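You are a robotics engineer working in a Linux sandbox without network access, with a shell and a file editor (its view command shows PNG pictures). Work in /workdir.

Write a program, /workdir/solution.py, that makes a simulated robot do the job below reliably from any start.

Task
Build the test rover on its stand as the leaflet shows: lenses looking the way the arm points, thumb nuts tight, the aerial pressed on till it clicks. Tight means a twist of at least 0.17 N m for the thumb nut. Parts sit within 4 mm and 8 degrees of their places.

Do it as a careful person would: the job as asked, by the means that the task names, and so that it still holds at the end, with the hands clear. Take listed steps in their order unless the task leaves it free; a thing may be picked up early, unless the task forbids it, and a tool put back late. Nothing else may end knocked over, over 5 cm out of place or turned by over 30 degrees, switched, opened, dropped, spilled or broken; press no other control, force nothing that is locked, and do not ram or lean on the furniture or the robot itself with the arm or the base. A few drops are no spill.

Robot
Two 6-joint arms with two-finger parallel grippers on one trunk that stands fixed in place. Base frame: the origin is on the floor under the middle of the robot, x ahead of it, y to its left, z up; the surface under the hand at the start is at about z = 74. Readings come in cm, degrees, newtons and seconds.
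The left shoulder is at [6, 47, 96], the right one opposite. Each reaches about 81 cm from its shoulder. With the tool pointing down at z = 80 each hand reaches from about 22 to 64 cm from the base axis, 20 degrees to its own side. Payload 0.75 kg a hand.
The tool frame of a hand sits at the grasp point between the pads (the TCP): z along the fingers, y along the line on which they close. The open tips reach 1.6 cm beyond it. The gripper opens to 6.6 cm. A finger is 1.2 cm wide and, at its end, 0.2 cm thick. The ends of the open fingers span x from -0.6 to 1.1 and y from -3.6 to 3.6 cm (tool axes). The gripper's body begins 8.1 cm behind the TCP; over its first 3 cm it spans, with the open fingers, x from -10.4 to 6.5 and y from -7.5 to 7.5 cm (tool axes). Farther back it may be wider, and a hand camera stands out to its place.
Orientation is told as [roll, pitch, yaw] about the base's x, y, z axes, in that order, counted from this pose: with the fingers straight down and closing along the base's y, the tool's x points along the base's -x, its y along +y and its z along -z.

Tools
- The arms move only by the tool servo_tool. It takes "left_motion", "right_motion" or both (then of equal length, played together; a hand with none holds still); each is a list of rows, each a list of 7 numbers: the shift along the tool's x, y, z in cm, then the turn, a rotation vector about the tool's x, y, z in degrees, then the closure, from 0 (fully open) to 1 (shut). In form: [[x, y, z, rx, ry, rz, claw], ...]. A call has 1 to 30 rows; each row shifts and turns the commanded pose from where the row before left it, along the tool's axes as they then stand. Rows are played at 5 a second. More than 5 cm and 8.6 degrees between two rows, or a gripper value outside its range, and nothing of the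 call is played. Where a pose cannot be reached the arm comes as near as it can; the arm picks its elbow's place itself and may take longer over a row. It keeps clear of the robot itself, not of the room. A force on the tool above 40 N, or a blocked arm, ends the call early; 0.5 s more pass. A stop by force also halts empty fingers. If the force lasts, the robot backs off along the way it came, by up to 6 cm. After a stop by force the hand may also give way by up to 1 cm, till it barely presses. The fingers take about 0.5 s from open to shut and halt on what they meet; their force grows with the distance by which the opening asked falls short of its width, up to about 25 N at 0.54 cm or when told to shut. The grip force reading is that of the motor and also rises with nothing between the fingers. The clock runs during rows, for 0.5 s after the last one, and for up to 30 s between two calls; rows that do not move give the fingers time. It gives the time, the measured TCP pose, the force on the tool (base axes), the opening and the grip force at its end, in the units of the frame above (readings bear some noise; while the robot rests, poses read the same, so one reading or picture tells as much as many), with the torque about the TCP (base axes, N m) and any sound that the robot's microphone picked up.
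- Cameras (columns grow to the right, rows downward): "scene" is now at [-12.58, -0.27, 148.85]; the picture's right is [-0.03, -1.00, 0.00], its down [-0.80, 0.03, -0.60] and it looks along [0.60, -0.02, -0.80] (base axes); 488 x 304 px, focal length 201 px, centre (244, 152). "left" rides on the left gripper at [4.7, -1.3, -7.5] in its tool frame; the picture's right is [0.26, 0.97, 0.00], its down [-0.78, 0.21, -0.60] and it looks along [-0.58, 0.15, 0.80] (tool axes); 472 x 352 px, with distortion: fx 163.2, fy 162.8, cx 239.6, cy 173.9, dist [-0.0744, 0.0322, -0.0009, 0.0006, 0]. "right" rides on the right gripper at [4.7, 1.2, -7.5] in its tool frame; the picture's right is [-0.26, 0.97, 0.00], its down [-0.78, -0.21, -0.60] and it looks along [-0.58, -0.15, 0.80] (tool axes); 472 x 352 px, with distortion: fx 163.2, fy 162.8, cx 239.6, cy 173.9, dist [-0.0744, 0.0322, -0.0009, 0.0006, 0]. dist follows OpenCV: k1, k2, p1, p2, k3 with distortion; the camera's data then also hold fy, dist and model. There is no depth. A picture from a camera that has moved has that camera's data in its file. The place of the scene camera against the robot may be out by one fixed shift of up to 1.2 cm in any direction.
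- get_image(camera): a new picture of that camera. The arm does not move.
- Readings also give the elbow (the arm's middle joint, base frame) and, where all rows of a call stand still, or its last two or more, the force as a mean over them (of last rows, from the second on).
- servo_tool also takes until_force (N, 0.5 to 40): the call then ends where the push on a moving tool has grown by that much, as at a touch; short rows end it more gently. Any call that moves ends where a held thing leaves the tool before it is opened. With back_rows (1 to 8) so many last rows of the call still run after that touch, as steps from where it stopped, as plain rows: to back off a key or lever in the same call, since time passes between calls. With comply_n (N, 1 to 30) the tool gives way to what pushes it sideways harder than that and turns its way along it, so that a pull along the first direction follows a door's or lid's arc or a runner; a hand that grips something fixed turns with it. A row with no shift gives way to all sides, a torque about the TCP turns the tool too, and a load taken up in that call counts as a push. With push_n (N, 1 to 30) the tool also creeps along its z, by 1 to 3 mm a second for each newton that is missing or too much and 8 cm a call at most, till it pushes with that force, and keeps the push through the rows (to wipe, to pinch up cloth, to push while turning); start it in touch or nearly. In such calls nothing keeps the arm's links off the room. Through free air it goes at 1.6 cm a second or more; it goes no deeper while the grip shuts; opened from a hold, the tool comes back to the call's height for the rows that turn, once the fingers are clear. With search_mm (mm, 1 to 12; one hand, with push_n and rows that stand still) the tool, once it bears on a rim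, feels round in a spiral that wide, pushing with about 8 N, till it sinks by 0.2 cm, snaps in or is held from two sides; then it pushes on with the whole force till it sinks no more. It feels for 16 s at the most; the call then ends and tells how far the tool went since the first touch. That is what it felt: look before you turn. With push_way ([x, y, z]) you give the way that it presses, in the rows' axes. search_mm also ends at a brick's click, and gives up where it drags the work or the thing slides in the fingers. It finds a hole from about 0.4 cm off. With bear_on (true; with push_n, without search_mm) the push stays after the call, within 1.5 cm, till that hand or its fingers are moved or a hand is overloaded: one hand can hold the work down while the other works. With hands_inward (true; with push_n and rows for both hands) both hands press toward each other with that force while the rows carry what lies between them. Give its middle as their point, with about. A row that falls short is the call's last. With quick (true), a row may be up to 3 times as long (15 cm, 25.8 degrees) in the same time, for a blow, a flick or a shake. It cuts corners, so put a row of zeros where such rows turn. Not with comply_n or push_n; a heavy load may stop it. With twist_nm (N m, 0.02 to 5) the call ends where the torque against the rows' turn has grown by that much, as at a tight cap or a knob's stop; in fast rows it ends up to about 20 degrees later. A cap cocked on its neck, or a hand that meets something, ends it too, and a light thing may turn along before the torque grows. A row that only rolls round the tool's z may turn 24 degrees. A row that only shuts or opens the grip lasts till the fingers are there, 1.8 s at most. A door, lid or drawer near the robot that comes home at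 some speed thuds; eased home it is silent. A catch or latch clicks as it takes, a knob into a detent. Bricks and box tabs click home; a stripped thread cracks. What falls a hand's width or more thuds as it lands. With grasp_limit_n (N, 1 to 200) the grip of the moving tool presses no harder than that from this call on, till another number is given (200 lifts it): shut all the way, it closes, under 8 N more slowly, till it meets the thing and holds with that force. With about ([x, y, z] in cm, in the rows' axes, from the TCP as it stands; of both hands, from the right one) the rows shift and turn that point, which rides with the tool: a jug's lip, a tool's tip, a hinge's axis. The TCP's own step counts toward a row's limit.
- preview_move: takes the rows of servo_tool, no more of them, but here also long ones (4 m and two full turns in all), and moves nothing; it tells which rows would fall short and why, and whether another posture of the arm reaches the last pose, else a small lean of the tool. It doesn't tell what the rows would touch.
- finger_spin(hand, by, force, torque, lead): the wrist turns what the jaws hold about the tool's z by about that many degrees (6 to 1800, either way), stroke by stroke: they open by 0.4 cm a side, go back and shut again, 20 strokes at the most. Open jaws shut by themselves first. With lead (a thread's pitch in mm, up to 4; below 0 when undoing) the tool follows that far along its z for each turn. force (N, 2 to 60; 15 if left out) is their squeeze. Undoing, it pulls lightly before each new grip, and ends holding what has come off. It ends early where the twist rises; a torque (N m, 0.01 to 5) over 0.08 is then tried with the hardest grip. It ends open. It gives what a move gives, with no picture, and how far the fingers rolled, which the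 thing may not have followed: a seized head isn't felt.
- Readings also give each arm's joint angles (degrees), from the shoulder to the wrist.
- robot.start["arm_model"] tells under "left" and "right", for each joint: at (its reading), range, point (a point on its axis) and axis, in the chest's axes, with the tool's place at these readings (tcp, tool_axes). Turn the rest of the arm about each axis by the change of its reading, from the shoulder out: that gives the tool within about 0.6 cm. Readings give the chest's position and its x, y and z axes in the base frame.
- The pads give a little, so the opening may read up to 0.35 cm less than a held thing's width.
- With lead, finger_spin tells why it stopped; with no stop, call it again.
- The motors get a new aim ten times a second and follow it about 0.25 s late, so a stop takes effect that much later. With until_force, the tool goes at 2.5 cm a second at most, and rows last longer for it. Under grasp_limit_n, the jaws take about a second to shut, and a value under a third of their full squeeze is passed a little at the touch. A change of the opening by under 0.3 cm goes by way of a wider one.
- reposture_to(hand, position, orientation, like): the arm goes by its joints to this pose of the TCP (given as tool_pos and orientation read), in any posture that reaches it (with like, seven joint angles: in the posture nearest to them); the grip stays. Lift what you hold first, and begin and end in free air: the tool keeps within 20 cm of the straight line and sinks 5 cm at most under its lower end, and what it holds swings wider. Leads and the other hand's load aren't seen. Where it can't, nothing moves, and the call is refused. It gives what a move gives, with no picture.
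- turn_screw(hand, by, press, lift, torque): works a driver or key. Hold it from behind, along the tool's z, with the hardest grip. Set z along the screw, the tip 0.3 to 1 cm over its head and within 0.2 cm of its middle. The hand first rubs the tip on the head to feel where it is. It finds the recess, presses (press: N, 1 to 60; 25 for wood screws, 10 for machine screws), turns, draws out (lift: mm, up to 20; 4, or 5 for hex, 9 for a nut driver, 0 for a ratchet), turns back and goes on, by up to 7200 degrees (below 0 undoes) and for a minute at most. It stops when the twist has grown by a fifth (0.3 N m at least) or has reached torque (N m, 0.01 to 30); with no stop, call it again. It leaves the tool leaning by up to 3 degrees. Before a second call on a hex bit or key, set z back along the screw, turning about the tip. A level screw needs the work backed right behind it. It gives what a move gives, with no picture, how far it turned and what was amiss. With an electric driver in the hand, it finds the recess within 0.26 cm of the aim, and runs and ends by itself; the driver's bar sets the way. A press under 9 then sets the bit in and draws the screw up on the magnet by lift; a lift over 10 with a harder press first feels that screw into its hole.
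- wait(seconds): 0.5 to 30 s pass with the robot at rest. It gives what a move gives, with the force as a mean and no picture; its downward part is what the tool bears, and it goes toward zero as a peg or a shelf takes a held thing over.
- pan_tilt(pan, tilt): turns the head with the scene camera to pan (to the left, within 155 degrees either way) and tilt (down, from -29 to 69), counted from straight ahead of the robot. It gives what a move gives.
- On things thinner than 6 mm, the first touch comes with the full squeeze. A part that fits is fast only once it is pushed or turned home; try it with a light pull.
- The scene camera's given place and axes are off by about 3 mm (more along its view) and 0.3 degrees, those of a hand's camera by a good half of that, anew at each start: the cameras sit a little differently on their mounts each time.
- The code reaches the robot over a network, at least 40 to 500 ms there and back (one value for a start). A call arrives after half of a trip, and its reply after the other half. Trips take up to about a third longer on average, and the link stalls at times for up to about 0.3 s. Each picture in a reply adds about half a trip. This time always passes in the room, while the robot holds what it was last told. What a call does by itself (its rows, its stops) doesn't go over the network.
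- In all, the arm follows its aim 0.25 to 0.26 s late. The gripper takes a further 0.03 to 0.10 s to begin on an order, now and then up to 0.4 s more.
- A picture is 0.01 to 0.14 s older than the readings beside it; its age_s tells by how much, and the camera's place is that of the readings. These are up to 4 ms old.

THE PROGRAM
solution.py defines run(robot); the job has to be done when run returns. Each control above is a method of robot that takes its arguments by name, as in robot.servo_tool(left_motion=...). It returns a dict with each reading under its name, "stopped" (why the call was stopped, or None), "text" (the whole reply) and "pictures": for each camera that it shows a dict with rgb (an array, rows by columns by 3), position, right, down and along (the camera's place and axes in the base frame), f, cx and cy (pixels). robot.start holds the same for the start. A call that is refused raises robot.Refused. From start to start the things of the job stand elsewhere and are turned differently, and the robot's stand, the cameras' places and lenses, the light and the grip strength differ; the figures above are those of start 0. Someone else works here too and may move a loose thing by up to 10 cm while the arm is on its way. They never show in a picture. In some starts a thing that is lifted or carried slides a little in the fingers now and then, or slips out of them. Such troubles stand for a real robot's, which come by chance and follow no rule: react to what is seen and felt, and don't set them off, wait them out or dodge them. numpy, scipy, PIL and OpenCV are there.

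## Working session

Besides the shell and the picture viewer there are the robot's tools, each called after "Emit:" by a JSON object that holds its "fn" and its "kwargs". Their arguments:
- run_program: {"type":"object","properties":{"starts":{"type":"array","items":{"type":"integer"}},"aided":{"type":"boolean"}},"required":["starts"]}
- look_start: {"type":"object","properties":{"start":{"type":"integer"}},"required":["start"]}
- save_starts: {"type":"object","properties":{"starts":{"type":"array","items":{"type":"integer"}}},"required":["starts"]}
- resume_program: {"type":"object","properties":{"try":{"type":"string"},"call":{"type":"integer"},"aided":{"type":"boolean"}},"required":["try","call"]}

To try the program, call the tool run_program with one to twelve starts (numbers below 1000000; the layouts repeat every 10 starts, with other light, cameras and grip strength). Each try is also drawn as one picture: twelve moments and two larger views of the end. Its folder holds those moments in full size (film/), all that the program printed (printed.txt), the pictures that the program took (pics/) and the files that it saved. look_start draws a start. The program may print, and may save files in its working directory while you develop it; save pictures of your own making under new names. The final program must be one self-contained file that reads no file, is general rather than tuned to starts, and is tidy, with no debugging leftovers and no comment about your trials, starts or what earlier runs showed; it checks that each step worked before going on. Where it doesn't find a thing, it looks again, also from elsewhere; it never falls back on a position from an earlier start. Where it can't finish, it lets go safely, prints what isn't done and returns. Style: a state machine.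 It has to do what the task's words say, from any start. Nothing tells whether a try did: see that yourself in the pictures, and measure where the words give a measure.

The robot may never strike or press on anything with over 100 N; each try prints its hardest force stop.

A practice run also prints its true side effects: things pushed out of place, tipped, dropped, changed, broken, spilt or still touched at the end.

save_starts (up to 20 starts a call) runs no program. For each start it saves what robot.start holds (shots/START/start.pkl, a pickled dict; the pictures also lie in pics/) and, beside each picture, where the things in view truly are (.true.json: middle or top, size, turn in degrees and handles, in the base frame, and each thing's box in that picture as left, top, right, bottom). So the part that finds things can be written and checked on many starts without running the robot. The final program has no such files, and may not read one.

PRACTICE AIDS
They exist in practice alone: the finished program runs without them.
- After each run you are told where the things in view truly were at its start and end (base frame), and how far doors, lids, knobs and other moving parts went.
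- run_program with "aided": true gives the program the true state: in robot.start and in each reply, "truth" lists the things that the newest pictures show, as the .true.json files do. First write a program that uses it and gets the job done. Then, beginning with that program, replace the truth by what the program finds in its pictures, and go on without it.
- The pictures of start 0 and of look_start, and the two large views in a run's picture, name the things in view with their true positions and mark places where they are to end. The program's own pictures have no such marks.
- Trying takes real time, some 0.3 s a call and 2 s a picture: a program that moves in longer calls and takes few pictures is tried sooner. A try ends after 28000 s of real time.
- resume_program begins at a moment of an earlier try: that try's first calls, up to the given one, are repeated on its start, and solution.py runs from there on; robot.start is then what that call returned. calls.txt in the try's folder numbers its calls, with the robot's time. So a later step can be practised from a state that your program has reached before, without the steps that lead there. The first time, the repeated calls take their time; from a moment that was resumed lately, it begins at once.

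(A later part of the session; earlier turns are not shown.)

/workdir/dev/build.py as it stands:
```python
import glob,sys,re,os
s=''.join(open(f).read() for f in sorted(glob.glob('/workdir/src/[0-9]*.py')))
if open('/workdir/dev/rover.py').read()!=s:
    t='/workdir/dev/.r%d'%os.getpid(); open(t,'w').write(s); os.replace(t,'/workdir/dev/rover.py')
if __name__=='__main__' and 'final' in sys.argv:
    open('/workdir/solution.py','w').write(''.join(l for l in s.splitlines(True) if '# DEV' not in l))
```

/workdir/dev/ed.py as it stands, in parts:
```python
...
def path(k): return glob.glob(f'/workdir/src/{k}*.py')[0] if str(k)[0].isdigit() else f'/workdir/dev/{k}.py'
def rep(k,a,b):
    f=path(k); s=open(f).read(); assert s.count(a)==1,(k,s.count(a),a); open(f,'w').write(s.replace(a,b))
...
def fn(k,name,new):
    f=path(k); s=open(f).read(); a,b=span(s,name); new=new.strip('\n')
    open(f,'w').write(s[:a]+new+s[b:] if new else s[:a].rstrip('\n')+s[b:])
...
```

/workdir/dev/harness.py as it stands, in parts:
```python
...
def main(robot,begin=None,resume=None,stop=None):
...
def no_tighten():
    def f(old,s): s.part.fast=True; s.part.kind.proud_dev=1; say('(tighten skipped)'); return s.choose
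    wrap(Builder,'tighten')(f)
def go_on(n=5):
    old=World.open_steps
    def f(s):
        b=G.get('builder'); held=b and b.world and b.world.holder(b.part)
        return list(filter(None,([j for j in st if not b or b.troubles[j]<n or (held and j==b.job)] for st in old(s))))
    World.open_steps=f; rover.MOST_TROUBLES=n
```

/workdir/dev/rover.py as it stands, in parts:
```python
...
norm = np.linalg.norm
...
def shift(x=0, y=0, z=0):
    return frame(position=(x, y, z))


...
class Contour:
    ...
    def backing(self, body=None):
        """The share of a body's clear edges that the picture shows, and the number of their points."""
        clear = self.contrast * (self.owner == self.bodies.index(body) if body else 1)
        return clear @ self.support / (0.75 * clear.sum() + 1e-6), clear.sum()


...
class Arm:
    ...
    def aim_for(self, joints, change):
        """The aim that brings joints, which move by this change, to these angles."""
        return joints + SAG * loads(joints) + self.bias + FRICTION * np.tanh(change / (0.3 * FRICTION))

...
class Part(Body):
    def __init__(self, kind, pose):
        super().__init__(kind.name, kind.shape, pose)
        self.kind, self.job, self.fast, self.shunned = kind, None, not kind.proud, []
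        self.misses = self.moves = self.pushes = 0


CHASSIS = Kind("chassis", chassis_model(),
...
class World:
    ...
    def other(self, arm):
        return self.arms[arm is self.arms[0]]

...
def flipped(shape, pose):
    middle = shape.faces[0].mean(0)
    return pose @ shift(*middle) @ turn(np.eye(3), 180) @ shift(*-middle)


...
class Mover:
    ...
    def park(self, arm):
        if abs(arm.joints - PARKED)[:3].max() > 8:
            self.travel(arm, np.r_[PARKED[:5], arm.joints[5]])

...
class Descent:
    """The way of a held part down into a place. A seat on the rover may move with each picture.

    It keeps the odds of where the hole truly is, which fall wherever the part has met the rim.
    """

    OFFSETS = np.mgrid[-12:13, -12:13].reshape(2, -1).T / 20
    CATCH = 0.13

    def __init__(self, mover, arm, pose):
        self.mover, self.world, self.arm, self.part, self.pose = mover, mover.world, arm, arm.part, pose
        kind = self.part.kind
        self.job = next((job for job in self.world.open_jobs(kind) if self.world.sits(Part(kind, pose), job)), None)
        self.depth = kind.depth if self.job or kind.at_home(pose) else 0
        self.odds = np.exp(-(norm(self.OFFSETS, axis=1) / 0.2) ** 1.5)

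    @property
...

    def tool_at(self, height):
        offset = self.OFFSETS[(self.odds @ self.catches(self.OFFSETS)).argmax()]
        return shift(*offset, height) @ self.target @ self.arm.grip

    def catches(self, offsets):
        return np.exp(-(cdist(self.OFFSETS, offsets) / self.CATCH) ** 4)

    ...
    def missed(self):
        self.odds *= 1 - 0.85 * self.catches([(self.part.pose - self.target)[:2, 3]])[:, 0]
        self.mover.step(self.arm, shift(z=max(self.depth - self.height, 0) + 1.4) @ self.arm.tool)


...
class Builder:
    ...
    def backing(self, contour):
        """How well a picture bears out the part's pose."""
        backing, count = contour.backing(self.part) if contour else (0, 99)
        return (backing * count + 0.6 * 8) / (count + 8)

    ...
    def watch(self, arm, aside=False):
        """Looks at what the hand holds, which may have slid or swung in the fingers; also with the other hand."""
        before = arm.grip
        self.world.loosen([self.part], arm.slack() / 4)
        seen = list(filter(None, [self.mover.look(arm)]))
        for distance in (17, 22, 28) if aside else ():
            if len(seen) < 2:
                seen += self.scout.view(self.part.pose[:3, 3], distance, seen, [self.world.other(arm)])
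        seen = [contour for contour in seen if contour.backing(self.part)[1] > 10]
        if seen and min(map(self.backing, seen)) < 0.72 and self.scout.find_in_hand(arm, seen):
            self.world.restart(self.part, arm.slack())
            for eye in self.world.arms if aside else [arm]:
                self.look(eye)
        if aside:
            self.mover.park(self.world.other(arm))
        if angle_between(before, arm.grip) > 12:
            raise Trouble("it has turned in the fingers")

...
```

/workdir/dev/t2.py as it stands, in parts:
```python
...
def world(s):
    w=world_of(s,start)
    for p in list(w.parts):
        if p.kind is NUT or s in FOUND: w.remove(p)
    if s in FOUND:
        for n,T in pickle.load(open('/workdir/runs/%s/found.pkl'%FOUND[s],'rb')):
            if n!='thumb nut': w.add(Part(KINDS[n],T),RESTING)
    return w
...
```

```bash
cd /workdir; cat src/70_plan.py src/78_scout.py
```

```text
# ---------------------------------------------------------------- planning

STAND_OFF = 6
HERE, SEAT, REST, AIR = range(4)
Station = namedtuple("Station", "role pose cost")
# One hand takes the part with this grip and opening, and brings it to the station.
Stage = namedtuple("Stage", "arm grip width station")


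class Trouble(Exception):
    """A step did not work."""


def lift_for(world, part, pose):
    """How far a part has to go up from a pose till it is clear of all else."""
    heights = np.arange(3, 9)
    points = carry(frame(position=np.outer(heights, EZ)) @ pose, part.shape.hull)
    return heights[(clearance(world.obstacles(part), points, 0, 1.5) - 0.1 * heights).argmax()]


def hand_gaps(bodies, tools, widths, enough=1):
    centres = hand_balls(0)[:, :3] + np.multiply.outer(widths, (hand_balls(1) - hand_balls(0))[:, :3])
    return clearance(bodies, carry(tools, centres), hand_balls(0)[:, 3], enough)


def crowding(gaps, least=0.05):
    return np.where(gaps > least, 4 * np.clip(1 - gaps, 0, 1) ** 3, np.inf)


def resting_poses(world, part, least, ghosts=(), lying=False):
    """Poses in which a part can be left on the mat with at least this much room round it."""
    shape, poses, (beds, chances) = part.shape, [], part.shape.beds
    bed = np.eye(4) if part.kind.stands and not lying else beds[(beds[:, 2, :3] @ part.pose[2, :3] + 2 * chances).argmax()]
    beds = turn(EZ, np.arange(0, 360 / len(part.kind.twins) if bed[2, 2] == 1 else 360, 45)) @ shift(*-carry(bed, shape.middle)[:2]) @ bed
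    bodies = world.obstacles(part)[1:] + list(ghosts)
    for y, bed in itertools.product(range(-42, 43, 6), beds):
        spots = frame(position=[(x, y + d, 0) for x in range(-20, 10 if abs(y) > 26 else 3, 2) for d in (-2, 0, 2)]) @ bed
        points = carry(spots, shape.hull)
        room = clearance(bodies, np.concatenate([points, points + 3 * EZ], 1), 0, 5)
        room = np.minimum(room, 3 * np.minimum(points[..., :2] - MAT_SPAN[0], MAT_SPAN[1] - points[..., :2]).min((1, 2)))
        if room.max() > least:
            poses.append(spots[room.argmax()])
    return poses


def vacant(world, part, poses):
    """Those of the poses that no other loose part is near."""
    others = [other for other in world.loose if other is not part]
    return [twin for pose in poses if clearance(others, carry(pose, part.shape.edges), 0, 1) > 0.5
            for twin in pose @ part.kind.twins]


class Planner:
    """Finds the cheapest way for a part to one of its seats, by way of other grips where need be.

    Between two grips the part stands on the mat or goes from hand to hand. Costs are first
    guessed from reach alone; those along the best way are then worked out, till it stays the best.
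    """

    def __init__(self, world, part, seats=(), ghosts=()):
        self.world, self.part, self.holder = world, part, world.holder(part)
        self.bodies, self.ghosts, self.seats = world.obstacles(part), list(ghosts), len(seats)
        self.grips, self.widths, self.grip_costs = part.kind.grips
        for grip in part.shunned:
            unlike = angle_between(self.grips, grip) / 30 + norm(self.grips[:, :3, 3] - grip[:3, 3], axis=1) / 3
            self.grip_costs = self.grip_costs + 4 * np.exp(-unlike ** 2)
        if self.holder:
            self.grips = np.concatenate([self.grips, [self.holder.grip]])
            self.widths, self.grip_costs = np.r_[self.widths, self.holder.width], np.r_[self.grip_costs, np.inf]
        self.stations, self.costs = [], np.zeros((0, 2, len(self.grips)), np.float32)
        self.checked, self.paired = set(), set()
        self.add([Station(HERE, part.pose, 0)] + [Station(SEAT, seat, 0) for seat in seats])

    def add(self, stations):
        self.stations += stations
        guesses = [[self.guess(arm, station) for arm in self.world.arms] for station in stations]
        self.costs = np.concatenate([self.costs, np.float32(guesses)])

    def guess(self, arm, station):
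        tools, costs = station.pose @ self.grips, np.full(len(self.grips), np.inf)
        if station.role == AIR:
            fitting = tools[:, :3, 2] @ unit((self.world.other(arm).root - arm.root)[:3, 3]) > 0.45
            costs[fitting] = 0
        else:
            sight = unit(tools[:, :3, :3] @ arm.mount[:3, 3])[:, 2]
            fitting = (tools[:, 2, 2] < 0.1) & (sight > 0)
            costs[fitting] = (2 * (1 - sight ** 2) + 2 * (1 + tools[:, 2, 2]) + abs(tools[:, 2, 1]))[fitting]
        costs[fitting] += strain(arm.solve(tools[fitting]))
        return costs

    def check(self, index):
        """Works out the costs at a station, with the ways in and out and what stands round it."""
        station = self.stations[index]
        bodies = self.bodies + (self.ghosts if station.role == SEAT or not self.seats else [])
        lift = 0 if station.role == AIR else lift_for(self.world, self.part, station.pose)
        for arm, costs in zip(self.world.arms, self.costs[index]):
            live = np.flatnonzero(np.isfinite(costs))
            tools, gaps = station.pose @ self.grips[live], np.ones(len(live))
            held = np.isinf(self.grip_costs[live])
            least, lifts = np.where(held, -0.3, 0.05), np.where(held, 0.6, 1)[:, None] * lift * EZ
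            joints, openings = arm.solve(tools), np.minimum(self.widths[live] + PLAY, WIDE_OPEN)
            for back, up in ((0, 0), (STAND_OFF, 0), (0, 1), (2, 0), (4, 0), (0, 0.5)):
                now = np.flatnonzero((gaps > least) & np.isfinite(costs[live]))
                moved = frame(position=up * lifts[now]) @ tools[now] @ shift(z=-back)
                gaps[now] = np.minimum(gaps[now], hand_gaps(bodies, moved, openings[now]))
                there = arm.solve(moved)
                swing = abs(there - joints[now]).max(1)
                costs[live[now]] += 0.3 * strain(there) + np.where(swing < 50, 0, np.inf)
            costs[live] += crowding(gaps, least)
        self.checked.add(index)

    @cached_property
    def pairs(self):
        """The costs of two grips at once."""
        points, ways = np.float32(self.grips[:, :3, 3]), np.float32(self.grips[:, :3, 2])
        facing = ways @ ways.T
        return np.where((cdist(points, points) > 2.5) & (facing < 0.3), 1 + facing, np.float32(np.inf))

    def pair(self, giver):
        own = hand_balls(self.widths[giver] + PLAY)
        for taker in np.flatnonzero(np.isfinite(self.pairs[giver])):
            other = hand_balls(self.widths[taker] + PLAY)
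            gaps = cdist(carry(self.grips[giver], own[:, :3]), carry(self.grips[taker], other[:, :3]))
            self.pairs[giver, taker] += crowding((gaps - own[:, 3:] - other[:, 3]).min() / 2.5, 0.3)
        self.paired.add(giver)

    def stopovers(self):
        shape, bodies = self.part.shape, self.bodies
        kind = self.part.kind
        seats = [self.world.seat(job) for job in self.world.open_steps()[0] if job.kind is kind]
        rests = (resting_poses(self.world, self.part, 1.5) if kind.stands
                 else vacant(self.world, self.part, kind.homes + (seats if len(seats) > 1 else [])))
        stations = [Station(REST, pose, 5) for pose in rests]
        if kind.stands and self.part.pose[2, 2] < 0.7:
            stations += [Station(REST, pose, 7) for pose in resting_poses(self.world, self.part, 2.5, lying=True)]
        if kind is NUT:
            return stations
        middle = (self.world.arms[0].root + self.world.arms[1].root)[:3, 3] / 2
        for ahead, height, yaw in ((30, 15, 0), (34, 16, 45), (38, 20, 22), (32, 23, 67)):
            for rotation in Rotation.create_group("O").as_matrix():
                pose = (shift(middle[0] + ahead, middle[1], height) @ turn(EZ, yaw) @ turn(EY, yaw / 2)
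                        @ frame(rotation) @ shift(*-shape.middle))
                if clearance(bodies, carry(pose, shape.hull), 0, 3) > 2.5:
                    stations.append(Station(AIR, pose, 8 + height / 10))
        return stations

    def regrip(self, held):
        """From the costs of holding the part, those after a regrip, and where each comes from."""
        arrive, found = self.costs + held, []
        spots = np.unique(np.round(carry(self.grips, 0.7 * EZ) / 3), axis=0, return_inverse=True)[1]
        for index, station in enumerate(self.stations):
            if station.role == REST:
                found.append((index, *np.unravel_index(arrive[index].argmin(), held.shape)))
            for side in (0, 1) if station.role == AIR else ():
                live = np.flatnonzero(np.isfinite(arrive[index, side]))
                live = live[np.argsort(arrive[index, side, live])]
                found += [(index, side, grip) for grip in live[np.sort(np.unique(spots[live], return_index=True)[1])[:4]]]
        after, origins = np.full_like(held, np.inf), np.zeros(held.shape + (3,), int)
        for index, side, grip in found:
            costs = self.costs[index] + (arrive[index, side, grip] + self.stations[index].cost)
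            if self.stations[index].role == AIR:
                costs[side], costs[1 - side] = np.inf, costs[1 - side] + self.pairs[grip]
            better = costs < after
            after[better], origins[better] = costs[better], (index, side, grip)
        return after + np.float32(self.grip_costs), origins

    def cheapest(self, regrips):
        """The cost of the best way with so many regrips, and its stations, arms and grips."""
        while True:
            held, trail = self.costs[0] + np.float32(self.grip_costs), []
            if self.holder:
                held[:], held[self.world.arms.index(self.holder), -1] = np.inf, 0
            for _ in range(regrips):
                held, origins = self.regrip(held)
                trail.append(origins)
            totals = self.costs[1:1 + self.seats] + held
            if np.isinf(totals).all():
                return np.inf, []
            way = [np.add(np.unravel_index(totals.argmin(), totals.shape), (1, 0, 0))]
            for origins in reversed(trail):
                way.insert(0, origins[tuple(way[0][1:])])
            stations = {index for index, _, _ in way} - self.checked
            givers = {grip for index, _, grip in way if self.stations[index].role == AIR} - self.paired
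            if not stations and not givers:
                return totals.min(), way
            for index in stations:
                self.check(index)
            for giver in givers:
                self.pair(giver)

    def route(self, most=3):
        """The cost and the stages of the best way."""
        best = np.inf, []
        if not self.holder:
            self.check(0)
        for regrips in range(most + 1):
            if regrips == 1:
                self.add(self.stopovers())
            best = min(best, self.cheapest(regrips), key=lambda found: found[0])
            if best[0] < 15 * (regrips + 1):
                break
        return best[0], [Stage(self.world.arms[side], self.grips[grip], self.widths[grip], self.stations[index])
                         for index, side, grip in best[1]]


def pick_cost(world, part, pose):
    """The cost of taking a part from a pose when its turn has come."""
    ghosts, planner = world.ghosts_before(part.kind), Planner(world, Part(part.kind, pose))
    gone = [other for other in world.loose if any(other.kind is ghost.kind for ghost in ghosts)]
    planner.bodies = world.obstacles(part, *gone) + ghosts
    planner.check(0)
    return (planner.costs[0] + planner.grip_costs).min()


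def in_the_way(world, part):
    """Whether a loose part would hinder the steps before its own, or be shut in by them."""
    gap = clearance(world.ghosts_before(part.kind), carry(part.pose, part.shape.edges), 0, 6)
    return gap < 0.6 or gap < 6 and pick_cost(world, part, part.pose) > 11


def rake_line(world, nut):
    """A frame just behind a nut at the back of the stand. Its x leads to the nearest place that a hand gets at."""
    x, y, z = nut.centre
    places = [(np.clip(x, 9.5, 10) if z > 0.5 else x, y + side * far) for far in range(4, 32, 3) for side in SIDES]
    to_x, to_y = next((place for place in places if abs(place[1]) < 24
                       and pick_cost(world, nut, shift(place[0] - x, place[1] - y) @ nut.pose) < 8), (10, -22))
    return shift(x, y, max(z - 0.3, 0.3)) @ turn(EZ, np.degrees(np.arctan2(to_y - y, to_x - x))) @ shift(-2.8)


def free_path(world, arm, goal):
    """Joint angles by way of which an arm gets to the goal without touching anything."""
    def shortfall(stops):
        joints = np.vstack([np.linspace(a, b, 3 + int((abs(b - a) / (1.5, 1.5, 2, 4, 4, 8)).sum()))
                            for a, b in zip(stops, stops[1:])])
        gaps = world.room(arm, joints, 2.5)
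        gone = np.r_[0, norm(np.diff(arm.balls(joints, True)[0], axis=0), axis=2).mean(1).cumsum()]
        return (np.minimum(np.minimum(gaps[0] + 0.2 * gone, gaps[-1] + 0.2 * (gone[-1] - gone)), 2.5) - gaps).max()

    start, up = arm.joints, np.array([0, -1, -0.3, 0, 0, 0])
    ways = [[start, goal]] + [[start, start + a * up, goal + b * up, goal] for a, b in sorted(
        itertools.product((3, 7, 12, 20), repeat=2), key=sum)]
    ways += [[start] + [np.clip(end + RANDOM.uniform(0, 15) * up + RANDOM.normal(0, (5, 4, 8, 10, 12, 10)),
                                LOWEST, HIGHEST) for end in (start, goal)] + [goal] for _ in range(60)]
    shortfalls = []
    for way in ways:
        shortfalls.append(shortfall(way))
        if shortfalls[-1] < 0.3:
            break
    if min(shortfalls) > 1.8:
        raise Trouble("no free path")
    return ways[np.argmin(shortfalls)][1:]


def vantage(world, arm, point, distance, before=()):
    """Joint angles from which the hand's camera has a clear sight of a point, away from places before.

    The other arm is taken to make room, unless it holds something.
    """
    directions = unit(EZ + RANDOM.normal(0, (0.4, 0.4, 0), (120, 3)) * RANDOM.choice((1, 3), (120, 1)))
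    eyes, rays = point + distance * directions, point + directions[:, None] * np.c_[3:int(distance)]
    other = world.other(arm)
    other_at = other.joints if other.part else PARKED
    others, sizes = other.balls(other_at)
    hidden = ((clearance(world.obstacles(arm.part, other.part), rays, 0, 1) < 0.5)
              | [(cdist(ray, others) - sizes).min() < 1 for ray in rays])
    costs = 5 * hidden + (sum(7 * np.exp(-norm(eyes - eye, axis=1) / 14) for eye in before) + 5 * (1 - directions[:, 2]))
    cameras = np.array([shift(*eye) @ inverse(upright(direction)) for eye, direction in zip(eyes, directions)])
    tools = cameras[:, None] @ turn(EZ, range(0, 360, 20)) @ turn(EX, 158) @ inverse(arm.mount)
    joints = arm.solve(tools)
    costs = (costs[:, None] + strain(joints) + abs(joints - arm.joints).max(-1) / 60 + 3 * tools[..., 0, 1] ** 2
             + np.where(tools[..., 2, 3] > distance / 2, 0, np.inf)).ravel()
    for goal in joints.reshape(-1, 6)[np.argsort(costs)[:np.isfinite(costs).sum()]]:
        if world.room(arm, goal[None], 3, other_at)[0] > 2.5:
            return goal
    return None


def widest_swing(world, nut, opening):
    """The arm, and its tool's poses about the nut, for the best clockwise stroke round the nut's axis."""
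    found = []
    for arm, tilt in itertools.product(world.arms, range(-60, 61, 10)):
        height = -0.1 + 0.85 * np.cos(np.radians(tilt)) + 0.7 * abs(np.sin(np.radians(tilt)))
        grips = shift(z=height) @ turn(EZ, -np.arange(0, 720, 6)) @ turn(EY, 180 + tilt) @ PAD @ shift(z=-0.8)
        tools = shift(*nut.pose[:3, 3]) @ grips
        joints = arm.solve(tools)
        good = ((strain(joints) < 4) & (abs(np.gradient(joints, axis=0)).max(1) < 16)
                & (hand_gaps(world.obstacles(nut), shift(z=0.2) @ tools, opening) > 0.25))
        ends = np.flatnonzero(np.diff(np.r_[0, good, 0])).reshape(-1, 2)
        found += [(min(last - first, 40) - abs(tilt) / 8, arm, grips[first:last][:46]) for first, last in ends]
    merit, arm, grips = max(found, key=lambda swing: swing[0], default=(0, None, ()))
    if len(grips) < 5:
        raise Trouble("no room to turn the nut")
    return arm, grips


class Scout:
    """Looks for parts with the hands' cameras, and adds them to the world."""

    BY_SIZE = CHASSIS, DECK, WING, LEG, BATTERY, COMPUTER, CORER, DISH, MAST, WHIP, HEAD, NUT
    ROUND = (-16, 10), (4, 12), (4, 38), (-6, 26), (-16, 40)

    def __init__(self, mover):
        self.mover, self.world, self.hints = mover, mover.world, []

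    def view(self, point, distance, before=(), arms=None):
        """A list with the contour of one new view of a point, or an empty one."""
        def effort(arm):
            return norm(arm.root[:3, 3] - point) + 0.3 * norm(arm.tool[:3, 3] - point)

        for arm in sorted(arms or self.world.arms, key=effort):
            goal = vantage(self.world, arm, point, distance, [contour.view.centre for contour in before])
            if goal is not None:
                if not self.world.other(arm).part:
                    self.mover.park(self.world.other(arm))
                self.mover.travel(arm, goal)
                if not arm.part:
                    self.mover.open(arm, WIDE_OPEN)
                return list(filter(None, [self.mover.look(arm)]))
        return []

    def admit(self, part, sighting):
        part.pose, part.misses = sighting.pose, 0
        self.world.add(part, 4 * sighting.doubt + spread(0.5, 0.05))

    def sweep(self):
        """Looks over the whole bench for all that is missing."""
        views = [view for side in (1, -1) for x, y in self.ROUND
                 for view in self.view(RANDOM.normal((x, side * y, 1), (1, 2, 0)), 31)]
        evidence = [Evidence(seen.view, self.world.obstacles()) for seen in views]
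        for kind in self.BY_SIZE if views else ():
            while self.world.lacks(kind):
                sighting = sight(kind, evidence)
                if not (sighting and sighting.sure):
                    self.hints += [Part(kind, sighting.pose)] if sighting else []
                    break
                self.admit(Part(kind, None), sighting)
                for each in evidence:
                    each.cover(self.world.parts[-1])

    def follow_up(self):
        """Looks closely where a part was half seen, and where one that was known is no longer seen."""
        self.hints += [part for part in self.world.parts if part.misses > 1 and not part.job]
        while self.hints:
            hint = self.hints.pop()
            if hint in self.world.parts or self.world.lacks(hint.kind):
                self.inspect(hint)

    def inspect(self, part):
        """Looks afresh, from several sides, for a part near the place that it had. Tells whether it is found."""
        if part in self.world.parts:
            self.world.remove(part)
        views, evidence, sighting = [], [], None
        for distance in (18, 16, 17, 30) if part.kind is NUT else (24, 25, 27, 33):
            near = sighting and sighting.sure
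            views += self.view(carry(sighting.pose if near else part.pose, part.shape.middle), distance, views)
            evidence += [Evidence(seen.view, self.world.obstacles()) for seen in views[len(evidence):]]
            if len(views) > 1:
                sighting = sight(part.kind, evidence, [part.pose])
                if sighting and sighting.sure and (near or sighting.backing > 0.8 and sighting.pose[2, 2] > 0.9):
                    break
        if sighting and sighting.sure:
            self.admit(part, sighting)
        return part in self.world.parts

    def find_in_hand(self, arm, views):
        """Tries other ways in which the part may lie between the fingers. Tells whether one fits better."""
        part, evidence = arm.part, [Evidence(seen.view, self.world.obstacles(arm.part)) for seen in views]
        pads = arm.tool @ inverse(PAD) @ shift(z=0.6)
        slips = RANDOM.normal(0, (0.03, 0.5, 0.06, 0.4, 0.02, 0.5), (3000, 6)) * RANDOM.uniform(0.2, 1.5, (3000, 1))
        poses = pads @ screw(slips) @ inverse(pads) @ part.pose
        poses = distinct(part.kind, poses[np.argsort(-evidence[0].quick_scores(part.shape, poses))], 4, 8)
        poses = [*poses, *flipped(part.shape, part.pose)]
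        kept, *others = (examine(part.kind, pose, spread(3, 0.15), evidence) for pose in (part.pose, *poses))
        best = max(others, key=lambda sighting: sighting.score)
        if best.backing < max(kept.backing + 0.1, 0.6) or best.score < kept.score:
            return False
        part.pose, arm.grip = best.pose, inverse(best.pose) @ arm.tool
        return True
```

```bash
cd /workdir/dev; cat harness.py; cat l2 sm; cat ed.py; cat dry.py
```

```text
# development wrapper: logging, truth-based finding, checkpoints
import sys,os,pickle,time,json,glob,traceback; sys.path.insert(0,'/workdir/dev')
from rover import *
import rover
np.set_printoptions(precision=2,suppress=True,linewidth=220)
K={'rover chassis':CHASSIS,'wheel leg':LEG,'rover battery':BATTERY,'rover computer':COMPUTER,'rover deck':DECK,'solar wing':WING,'camera mast':MAST,'camera head':HEAD,'dish aerial':DISH,'coring arm':CORER,'thumb nut':NUT,'whip aerial':WHIP}
KINDS={k.name:k for k in list(K.values())+[NUT,WHIP]}
T0=time.time(); G={'n':0,'pic':0,'truth':None,'B':None,'t':0}; LOG=[]
def say(*a): print('[%d %ds %ds]'%(G['n'],G['t'],time.time()-T0),*a,flush=True)
class Spy:
    def __init__(s,r): s.r=r; s.start=r.start; s.Refused=r.Refused
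    def __getattr__(s,k):
        def f(**a):
            r=getattr(s.r,k)(**a); G['n']+=1; G['t']=r.get('time',G['t'])
            if r.get('truth'):
                old=[t for t in G['truth'] or [] if t['name'] not in [x['name'] for x in r['truth']] or (t['name'] in('wheel leg','solar wing') and t not in r['truth'])]; G['truth']=r['truth']+old[:30]
            if G['t']>G.get('until',9999): raise SystemError
            if k=='get_image': G['last']=r['pictures'][a['camera']]
            if r.get('stopped'): say('STOPPED',r['stopped'])
            odd=[l for l in r['text'].split('\n') if l and not l.startswith(('left_','right_','time','chest','head pan','left joints','right joints','truth','stops so far','stopped in'))]
            if odd and k!='get_image': say('TEXT',odd)
            return r
        return f
def tw(a,b,p): t=twist_between(a,b,p); return np.r_[np.degrees(t[:3]).round(1),t[3:]]
def true_of(part):
    c=[t for t in G['truth'] or [] if K.get(t['name']) is part.kind]
    if not c or G['B'] is None: return ''
    p=carry(G['B'],part.centre); t=min(c,key=lambda t:norm(t['centre']-p))
    return 'est-true %s yaw %.0f/%.0f tilt %.0f/%.0f'%(p-t['centre'],np.degrees(np.arctan2(part.pose[1,0],part.pose[0,0])),t['yaw'],np.degrees(np.arccos(min(1,part.pose[2,2]))),t['tilt'])
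def wrap(cls,name):
    def deco(f):
        old=getattr(cls,name); setattr(cls,name,lambda s,*a,**k:f(old,s,*a,**k))
    return deco
@wrap(Mover,'send')
def _(old,s,arm,aims,*a,**k):
    q0,a0=arm.joints,arm.aim
    try: return old(s,arm,aims,*a,**k)
    finally: LOG.append(dict(n=G['n'],side=arm.side,q0=q0,a0=a0,aims=np.array(aims),q=arm.joints,held=arm.part and arm.part.name,by=sys._getframe(2).f_code.co_name,F=s.reply[arm.side+'_contact_force'],M=s.reply[arm.side+'_moment']))
def force(s,arm): return 'F%s M%s'%(np.round(s.reply[arm.side+'_contact_force']).astype(int),np.array(s.reply[arm.side+'_moment']))
@wrap(Mover,'approach')
def _(old,s,arm,tools):
    try: old(s,arm,tools)
    finally: say('    approach',arm.side[0],'err',tw(tools[-1],arm.tool,tools[-1][:3,3]))
@wrap(Mover,'step')
def _(old,s,arm,t):
    old(s,arm,t); d=G.get('way')
    if d: G['trail'].append('%d,%d,%d'%tuple((100*(d.part.pose-d.target)[:3,3]).round()))
@wrap(Descent,'sink')
def _(old,s,floor,give):
    G['way'],G['trail']=s,[]
    try: r=old(s,floor,give)
    finally: G['way']=None
    say('    sink',s.arm.side[0],'to %d,%d'%tuple((100*(s.tool_at(0)-s.target@s.arm.grip)[:2,3]).round()),':',' '.join(G['trail']),'lag %.2f/%.2f'%(r,give),tw(s.target,s.part.pose,EZ)[:3]); return r
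@wrap(Mover,'aim_at')
def _(old,s,arm,aim):
    q0,a0=arm.joints,arm.aim
    try: return old(s,arm,aim)
    finally: LOG.append(dict(n=G['n'],side=arm.side,q0=q0,a0=a0,aims=np.array([aim]),q=arm.joints,held=arm.part and arm.part.name,by='aim',F=s.reply[arm.side+'_contact_force'],M=s.reply[arm.side+'_moment']))
def seat_err():
    b=G['builder']
    if not b.part or not b.job: return ''
    e=tw(b.world.nearest_seat(b.job,b.part.pose),b.part.pose,b.part.pose[:3,3]); return 'seat%s'%e if norm(e[3:5])<2 else ''
@wrap(Mover,'wiggle')
def _(old,s,arm,*a): old(s,arm,*a); say('    wiggle',a,force(s,arm),seat_err())
@wrap(Mover,'press')
def _(old,s,arm,p,n): old(s,arm,p,n); say('    press',n,force(s,arm),seat_err())
@wrap(Mover,'travel')
def _(old,s,arm,q): old(s,arm,q); say('    travel',arm.side,q.round().astype(int),'dq',arm.joints-q)
OBSERVE=World.observe
@wrap(World,'observe')
def _(old,s,arm,view):
    b=G.get('builder'); part=b and b.part; p0=view.pose; q0=part and part.pose; c=old(s,arm,view); G['pic']+=1
    say('    look',G['pic'],arm.side,'none' if c is None else '%.2f'%c.backing()[0],'cam %.1f %.2f'%(angle_between(p0,view.pose),norm(p0[:3,3]-view.centre)),
        *(['%.2f/%d'%c.backing(part),'moved',tw(q0,part.pose,part.centre),true_of(part)] if part and c and part in c.bodies else []))
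    pickle.dump(dict(pic=G['last'],side=arm.side,pose=view.pose,prior=p0,past=np.packbits(view.past_fingers),mount=view.mount,tool=arm.tool,width=arm.width,n=G['n'],truth=G['truth'],B=G['B'],focus=part and part in s.parts and s.parts.index(part),
        parts=[(p.name,p.pose,bool(s.holder(p)),p.job is not None) for p in s.parts]),open('p%03d.pkl'%G['pic'],'wb'))
    return c
@wrap(Planner,'route')
def _(old,s,most=3):
    t=time.time(); c,r=old(s,most)
    if most: say('  route %.1f (%.1fs)'%(c,time.time()-t),[(x.arm.side,float(x.width),'HERE SEAT REST AIR'.split()[x.station.role],'tilt %.0f'%np.degrees(np.arccos(-(x.station.pose@x.grip)[2,2]))) for x in r])
    return c,r
class P(pickle.Pickler):
    def persistent_id(s,o):
        if isinstance(o,Spy): return ('robot',)
        if isinstance(o,Kind): return ('kind',o.name)
        if isinstance(o,Shape): return ('shape',next((k for k,v in KINDS.items() if v.shape is o),None))
class U(pickle.Unpickler):
    def persistent_load(s,i): return G.get('robot') if i[0]=='robot' else KINDS[i[1]] if i[0]=='kind' else i[1] and KINDS[i[1]].shape
def restore(f):
    b,state,g=U(open(f,'rb')).load(); G.update(g); w=World([],b.world.arms[0].root@inverse(b.world.arms[0].shoulder)); b.world.fixed,b.world.beyond=w.fixed,w.beyond; G['builder']=b
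    for o in b.world.parts+[b]:
        if o.job: o.job=min((j for st in LEAFLET for j in st if j.kind is o.job.kind),key=lambda j:abs(j.x-o.job.x)+abs(j.y-o.job.y))
    return b,getattr(b,state)
def watch(b):
    for nm in 'survey choose search inspect plan pick hand_over set_down rake fit tighten click check recover finish'.split():
        if hasattr(Builder,nm):
            def f(old,s,*a,nm=nm):
                if s.world and not a: P(open('ck_%04d_%s.pkl'%(G['n'],nm),'wb')).dump((s,nm,{k:G[k] for k in('n','pic','B')}))
                say(nm.upper(),s.part and s.part.name,['','aside','rake'][s.purpose],s.job and s.job[2:4],*a)
                if G.get('stop') and G['stop'](s,nm): return None
                r=old(s,*a)
                if nm=='check' and s.part.job: say('  SEATED?',s.part.name,tw(s.world.nearest_seat(s.job,s.part.pose),s.part.pose,s.part.pose[:3,3]))
                return r
            wrap(Builder,nm)(f)
@wrap(Scout,'admit')
def _(old,s,p,g):
    old(s,p,g); say('  admit',p.name,p.centre.round(1),'%.2f'%g.backing,true_of(p) or 'up %.2f'%p.pose[2,2])
def truth_of(s):
    seen={}
    for c in ['scene','left','right']:
        for t in json.load(open(f'/workdir/shots/{s%10}/pics/000_{c}.true.json'))['things']: seen[(t['name'],tuple(t['centre']))]=t
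    return list(seen.values())
def bench_of(s):
    d=[t for t in truth_of(s) if t['name']=='rover deck'][0]['centre']; return shift(d[0]-4.5,d[1]+34,75)
def world_of(s,start):
    Bi=inverse(bench_of(s)); w=World([Arm(h,start,Bi) for h in('left','right')],Bi)
    for t in truth_of(s):
        k=K[t['name']]; w.add(Part(k,Bi@shift(*t['centre'])@turn(EZ,t['yaw'])@turn(EY,t['tilt'])@shift(*-k.shape.middle)),RESTING); w.parts[-1].odd=t['tilt']>0
    return w
def tr(t):
    say('TROUBLE',t,'in',[f.name for f in traceback.extract_tb(t.__traceback__) if 'rover' in f.filename][1:])
    G['tr']=G.get('tr',0)+1
    if G['tr']>G.get('most',99): raise SystemError
rover.DEV_TROUBLE=tr; rover.DEV_SAY=say
@wrap(Scout,'find_in_hand')
def _(old,s,arm,v):
    g=arm.grip; r=old(s,arm,v); say('    in_hand',r,tw(np.eye(4),inverse(g)@arm.grip,np.zeros(3)),np.array([d[0] for d in DEV[-5:]])); return r
def main(robot,begin=None,resume=None,stop=None):
    G['robot']=spy=Spy(robot); G['stop']=stop; s=int(os.getcwd().split('start')[-1].split('_')[0]); G['B']=bench_of(s); G['s']=s
    watch(None)
    try:
        if resume: b,state=restore(resume)
        else: G['builder']=b=Builder(spy); state=None
        if begin: state=begin(b) or state
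        b.run(state or b.survey)
    except Exception: print(traceback.format_exc()[-1500:])
    pickle.dump(LOG,open('moves.pkl','wb')); say('END cpu %.0f'%time.process_time()); print(' '*G.get('pad',3000))
def skipping(skip):
    old=World.open_steps; World.open_steps=lambda s:[st for st in old(s) if not any(st[0] in LEAFLET[i] for i in skip)]
def side_view(b,o,p,elev,dist=13,seen=()):
    C=frame(Rotation.random(9000,random_state=1).as_matrix(),p)@shift(z=-dist)@turn(EX,-18); q=o.solve(C@inverse(o.mount)); d=unit(C[:,:3,3]-p)
    c=strain(q)+abs(q-o.joints).max(1)/100+10*abs(d[:,2]-elev)+sum(4*np.maximum(d@e,0)**2 for e in seen)
    for i in np.argsort(c)[:300]:
        if np.isfinite(c[i]) and clearance(b.world.obstacles(),*o.balls(q[i],6.6),3)>1.5: b.mover.open(o,6.6); b.mover.travel(o,q[i]); b.mover.look(o); say('SHOWN',G['pic']); return d[i]
def by_truth(b):
    b.world=world_of(G['s'],b.robot.start); b.mover=Mover(b.robot,b.world)
    b.scout=Scout(b.mover)
    for a in b.world.arms: b.mover.look(a)
    return b.choose
def no_tighten():
    def f(old,s): s.part.fast=True; s.part.kind.proud_dev=1; say('(tighten skipped)'); return s.choose
    wrap(Builder,'tighten')(f)
def go_on(n=5):
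    old=World.open_steps
    def f(s):
        b=G.get('builder'); held=b and b.world and b.world.holder(b.part)
        return list(filter(None,([j for j in st if not b or b.troubles[j]<n or (held and j==b.job)] for st in old(s))))
    World.open_steps=f; rover.MOST_TROUBLES=n
#!/bin/bash
cd /workdir/dev; ./lg $1 $2 $3 200 | grep -vE "${4:-travel|PLAN|CHOOSE|RECOVER}" | sed -E 's/est-true/e/; s/ cam / c/; s/ M\[[^]]*\]//; s/ (left|right) / \1 /; s/moved /m/; s/ yaw / y/; s/ tilt / t/' | cut -c1-140
#!/bin/bash
# sm run : short summary of a run
cd /workdir/dev; ./lg $1 ${2:-0} ${3:-99999} 150 | grep -E "TROUBLE|TEXT|SEATED|END|SEARCH|in_hand True|${4:-XXX}" | grep -v "stops so far"
d=$(ls -d /workdir/runs/${1%%s*}*start${1##*s} | tail -1); grep -v "^\[" $d/printed.txt | grep -v "^ *$" | tail -${5:-7} | cut -c1-160
import glob,re
def path(k): return glob.glob(f'/workdir/src/{k}*.py')[0] if str(k)[0].isdigit() else f'/workdir/dev/{k}.py'
def rep(k,a,b):
    f=path(k); s=open(f).read(); assert s.count(a)==1,(k,s.count(a),a); open(f,'w').write(s.replace(a,b))
def span(s,name):
    lo=0
    for nm in name.split('.'):
        m=re.compile(r'^( *)(def|class) '+nm+r'\b',re.M).search(s,lo); assert m,name; lo=m.start()
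    ind=len(m.group(1)); e=re.compile(r'\n\s*\n(?= {0,%d}\S)|\n(?= {0,%d}\S)|\n*\Z'%(ind,ind)).search(s,m.end())
    return lo,e.start()
def fn(k,name,new):
    f=path(k); s=open(f).read(); a,b=span(s,name); new=new.strip('\n')
    open(f,'w').write(s[:a]+new+s[b:] if new else s[:a].rstrip('\n')+s[b:])
def after(k,name,new):
    f=path(k); s=open(f).read(); a,b=span(s,name); open(f,'w').write(s[:b]+('\n\n' if s[a]==' ' else '\n\n\n')+new.strip('\n')+s[b:])
if __name__=='__main__':
    import sys
    for n in sys.argv[1:]:
        for f in sorted(glob.glob('/workdir/src/*.py')):
            s=open(f).read()
            try: a,b=span(s,n); print(s[a:b])
            except AssertionError: pass
# dry.py layouts : plans the whole job without a robot
from harness import *
NUTS={0:[(11.9,1.9),(7.7,-11.7)],1:[(8.2,8.3),(-.7,47)],2:[(9.2,2.2),(-23.1,20.1,1)],3:[(10.7,-11),(-24,7.7,1)],4:[(-24.6,9.3),(9.9,2.8)],5:[(8.2,-4.8),(-25.2,25.9)],6:[(10.4,.7),(9.2,9.5)],7:[(1.5,47.8),(10.6,-14.5)],8:[(7.8,12)],9:[(-7.6,14.2),(-12.2,14.7)]}
FOUND={0:'018_start10',1:'019_start11',2:'019_start12',4:'018_start14',5:'018_start15',6:'018_start16',9:'018_start19'}
start=pickle.load(open('/workdir/shots/0/start.pkl','rb'))
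import harness; harness.say=lambda *a:None
class No:
    def __getattr__(s,k): return lambda *a,**k:True
def dry(s):
    b=Builder(None); b.world=w=world_of(s,start); b.scout=b.mover=No()
    for p in list(w.parts):
        if p.kind is NUT or s in FOUND: w.remove(p)
    if s in FOUND:
        for n,T in pickle.load(open('/workdir/runs/%s/found.pkl'%FOUND[s],'rb')):
            if n!='thumb nut': w.add(Part(KINDS[n],T),RESTING)
    if 1:
        for n in NUTS[s]: w.add(Part(NUT,shift(n[0],n[1],ground_under(np.array(n[:2])))@(shift(z=1.22)@turn(EY,90) if n[2:] else np.eye(4))),RESTING)
        if w.lacks(WHIP): w.add(Part(WHIP,shift(-17,-8)),RESTING)
    st=b.choose; out=[]
    while st not in(b.finish,):
        try:
            if st==b.search:
                out.append('MISSING '+b.job.kind.name); p=Part(b.job.kind,w.seat(b.job)); p.job=b.job; p.fast=True; w.add(p,RESTING); st=b.choose
            elif st==b.pick:
                r=b.route; c=(b.route_to_seat(b.part,b.job)[0] if b.purpose==FIT else 0)
                out.append('%s%s %s%s'%(['','*','RAKE '][b.purpose],b.part.name.split()[-1],'>'.join('%s%.0f%s'%(x.arm.side[0],np.degrees(np.arccos(np.clip(-(x.station.pose@x.grip)[2,2],-1,1))),' _^'[x.station.role-1].strip()) for x in r),'(%.0f)'%c if c>14 else ''))
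                if b.purpose==RAKE:
                    n=b.stranded
                    while n.pushes<8 and pick_cost(w,n,n.pose)>=9: n.pose=shift(*6*rake_line(w,n)[:3,0])@n.pose; n.pushes+=1
                    out[-1]+=' x%d%s'%(n.pushes,n.centre[:2].round())
                else:
                    b.part.pose=r[-1].station.pose
                    if b.purpose==FIT: b.part.job=b.job; b.part.fast=True
                    else: out[-1]+='@%d,%d'%tuple(b.part.centre[:2])
                st=b.choose
            else: st=st()
        except Trouble as t:
            out.append('TROUBLE %s %s'%(b.part.name,b.part.centre.round())); b.part.moves+=1; st=b.choose
            if b.purpose==FIT and b.part.moves>2: b.part.pose=w.seat(b.job); b.part.job=b.job; b.part.fast=True
    print(s,', '.join(out),flush=True)
if __name__=='__main__':
    for s in sys.argv[1:]: dry(int(s))
def upto(s,kind):
    import t2
    w=t2.world(s)
    for g,job in zip(w.ghosts_before(kind),w.open_jobs()):
        p=next((p for p in w.loose if p.kind is g.kind),None)
        if p is None: w.add(g,RESTING); p=g
        p.pose=g.pose; p.job=job; p.fast=True
    return w
def show(r): return '%.1f '%r[0]+'>'.join('%s%.0f%s w%.1f'%(x.arm.side[0],np.degrees(np.arccos(np.clip(-(x.station.pose@x.grip)[2,2],-1,1))),' _^'[x.station.role-1].strip(),x.width) for x in r[1])
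```

```bash
cd /workdir/dev; cat > /tmp/e.py <<'E'
from ed import *
rep('50',' + self.bias','')
rep('75','''    CATCH = 0.13
''','''    CATCHES = np.exp(-(cdist(OFFSETS, OFFSETS) / 0.13) ** 4)
''')
fn('75','Descent.tool_at','''
    def tool_at(self, height):
        offset = self.OFFSETS[(self.odds @ self.CATCHES).argmax()]
        return shift(*offset, height) @ self.target @ self.arm.grip
''')
fn('75','Descent.catches','')
rep('75','''self.catches([(self.part.pose - self.target)[:2, 3]])[:, 0]''','''self.CATCHES[norm(self.OFFSETS - (self.part.pose - self.target)[:2, 3], axis=1).argmin()]''')
E
./py /tmp/e.py; ./py ed.py flipped examine distinct sight; ./py build.py; cat > ../solution.py <<'E'
import sys; sys.path.insert(0,'/workdir/dev')
from harness import *
def run(robot):
    no_tighten(); go_on(4); G['most']=14; G['until']=900
    main(robot)
E
```

```text
def flipped(shape, pose):
    middle = shape.faces[0].mean(0)
    return pose @ shift(*middle) @ turn(np.eye(3), 180) @ shift(*-middle)
def examine(kind, pose, doubt, evidence):
    """Fits a part's edges from this pose on, and tells how well the pictures bear it out."""
    part = Part(kind, pose)
    fit = Fit([part] + [each.view for each in evidence], block_diag(doubt, *[VIEWED] * len(evidence)))
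    for reach, shares, finest in ((7, (1, 0.7, 0.5), 1), (4, (2, 1, 0.5), 0.9), (3, (1, 0), 0.8)):
        contours = [Contour(each.view, [part], each.bodies, reach) for each in evidence]
        fit.settle(contours, shares, finest)
    score, tally, pose = 0, np.zeros(5), part.pose
    shown = [inverse(each.view.pose) @ pose for each in evidence]
    fit.undo()
    for each, contour, local in zip(evidence, contours, shown):
        where, _, paint = each.cast(Part(kind, each.view.pose @ local))
        gain, (backing, count) = each.gains(paint, where).sum(), contour.backing()
        score += gain + 8 * (contour.support - 0.4) @ (0.4 + 0.6 * contour.contrast)
        tally += backing * count, count, each.odds[(paint, *where)].sum(), gain, len(paint)
    backing, (odds, gain) = tally[0] / (tally[1] + 3), tally[2:4] / (tally[4] + 5)
    DEV.append((backing, odds, gain, tally[1]))  # DEV
    points, normals, _ = kind.shape.faces
    buried = np.mean(clearance(evidence[0].bodies[1:], carry(pose, points - 0.1 * normals)[::10, None], 0, 1) < 0)
    sure = backing > 0.6 and odds > -1.3 and gain > max(2.4 - 3 * backing, 0) and buried < 0.2
    return Sighting(score * (1 - buried), sure, backing, pose, fit.doubt[:6, :6], evidence)
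def distinct(kind, poses, count, degrees=35):
    """The first so many poses that differ from those before them."""
    centres, left, chosen = carry(poses, kind.shape.middle), np.ones(len(poses), bool), []
    while left.any() and len(chosen) < count:
        chosen.append(left.argmax())
        angles = angle_between((poses[chosen[-1]] @ kind.twins)[:, None], poses).min(0)
        left &= (angles > degrees) | (norm(centres - centres[chosen[-1]], axis=1) > kind.shape.radius / 2)
    return poses[chosen]
def sight(kind, evidence, expected=()):
    """The best sighting of one more part of this kind, or None."""
    found, shape = [], kind.shape

    def clearest(pose):
        merits = [each.quick_scores(shape, pose[None])[0] / norm(each.view.centre - pose[:3, 3]) for each in evidence]
        return [evidence[n] for n in np.argsort(merits)[-3:] if merits[n] > 0]

    def note(sighting, credit):
        credit *= np.interp(sighting.pose[2, 2], (-1, -0.3, 0.9, 1), (0.92, 1, 1, 1.05))
        found.append(sighting._replace(score=credit * sighting.score))

    def consider(poses, views=None):
        for pose in poses:
            some = views or clearest(pose)
            if some:
                note(examine(kind, pose, LOOSE, some), 0.92)
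                rest = at_rest(kind, found[-1].pose)
                if rest is not None:
                    note(examine(kind, rest, RESTING, some), 1)

    def best():
        return max(found, key=lambda sighting: (sighting.sure, sighting.score), default=None)

    for home, some in zip(kind.homes, map(clearest, kind.homes)):
        sighting = some and examine(kind, home, RESTING, some)
        if sighting and sighting.sure:
            note(sighting, 1.05)
            if sighting.backing > 0.75:
                return sighting
    consider(expected)
    if kind.round:
        spots = np.mgrid[tuple(slice(*ends, 0.5) for ends in TABLE_SPAN.T)].reshape(2, -1).T
        poses = frame(position=np.c_[spots, ground_under(spots)])
        consider(distinct(kind, poses[np.argsort(-sum(each.quick_scores(shape, poses) for each in evidence))], 4))
    for again in range(3):
        seeds = np.concatenate([each.seeds(kind, 6000 // len(evidence)) for each in evidence])
        for sighting in found if again == 2 else ():
            seeds = seeds[norm(carry(seeds, shape.middle) - carry(sighting.pose, shape.middle), axis=1) > 5]
        consider(likely_poses(kind, seeds, evidence))
        if found and best().sure:
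            break
    if found:
        pivots, views = frame(position=RANDOM.uniform(shape.low, shape.high, (80, 1, 3))), best().evidence
        turned = best().pose @ pivots @ frame(Rotation.create_group("O").as_matrix()[1:]) @ inverse(pivots)
        consider(likely_poses(kind, turned.reshape(-1, 4, 4), views), views)
        x, y, _ = carry(best().pose, shape.middle)
        standing = frame(position=RANDOM.normal((x, y, -shape.low[2]), (1, 1, 0), (900, 3))) @ turn(EZ, np.arange(900))
        consider(likely_poses(kind, standing @ shift(*-shape.middle[:2]), views)[:2], views)
        consider(flipped(shape, best().pose), views)
    return best()
```

```bash
cd /workdir/dev; cat > /tmp/e.py <<'E'
from ed import *
rep('78','''        poses = [*poses, *flipped(part.shape, part.pose)]
''','''        poses = poses if part.proven else [*poses, *flipped(part.shape, part.pose)]
''')
rep('78','part.pose, part.misses = sighting.pose, 0','part.pose, part.misses, part.proven = sighting.pose, 0, False')
rep('55','''        self.misses = self.moves = self.pushes = 0
''','''        self.misses = self.moves = self.pushes = 0
        self.proven = False
''')
rep('80','''        if aside:
            self.mover.park(self.world.other(arm))
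''','''        self.part.proven |= any(self.backing(contour) > 0.75 for contour in seen)
        if aside:
            self.mover.park(self.world.other(arm))
''')
E
./py /tmp/e.py; ./py build.py
```

```text
(no output)
```

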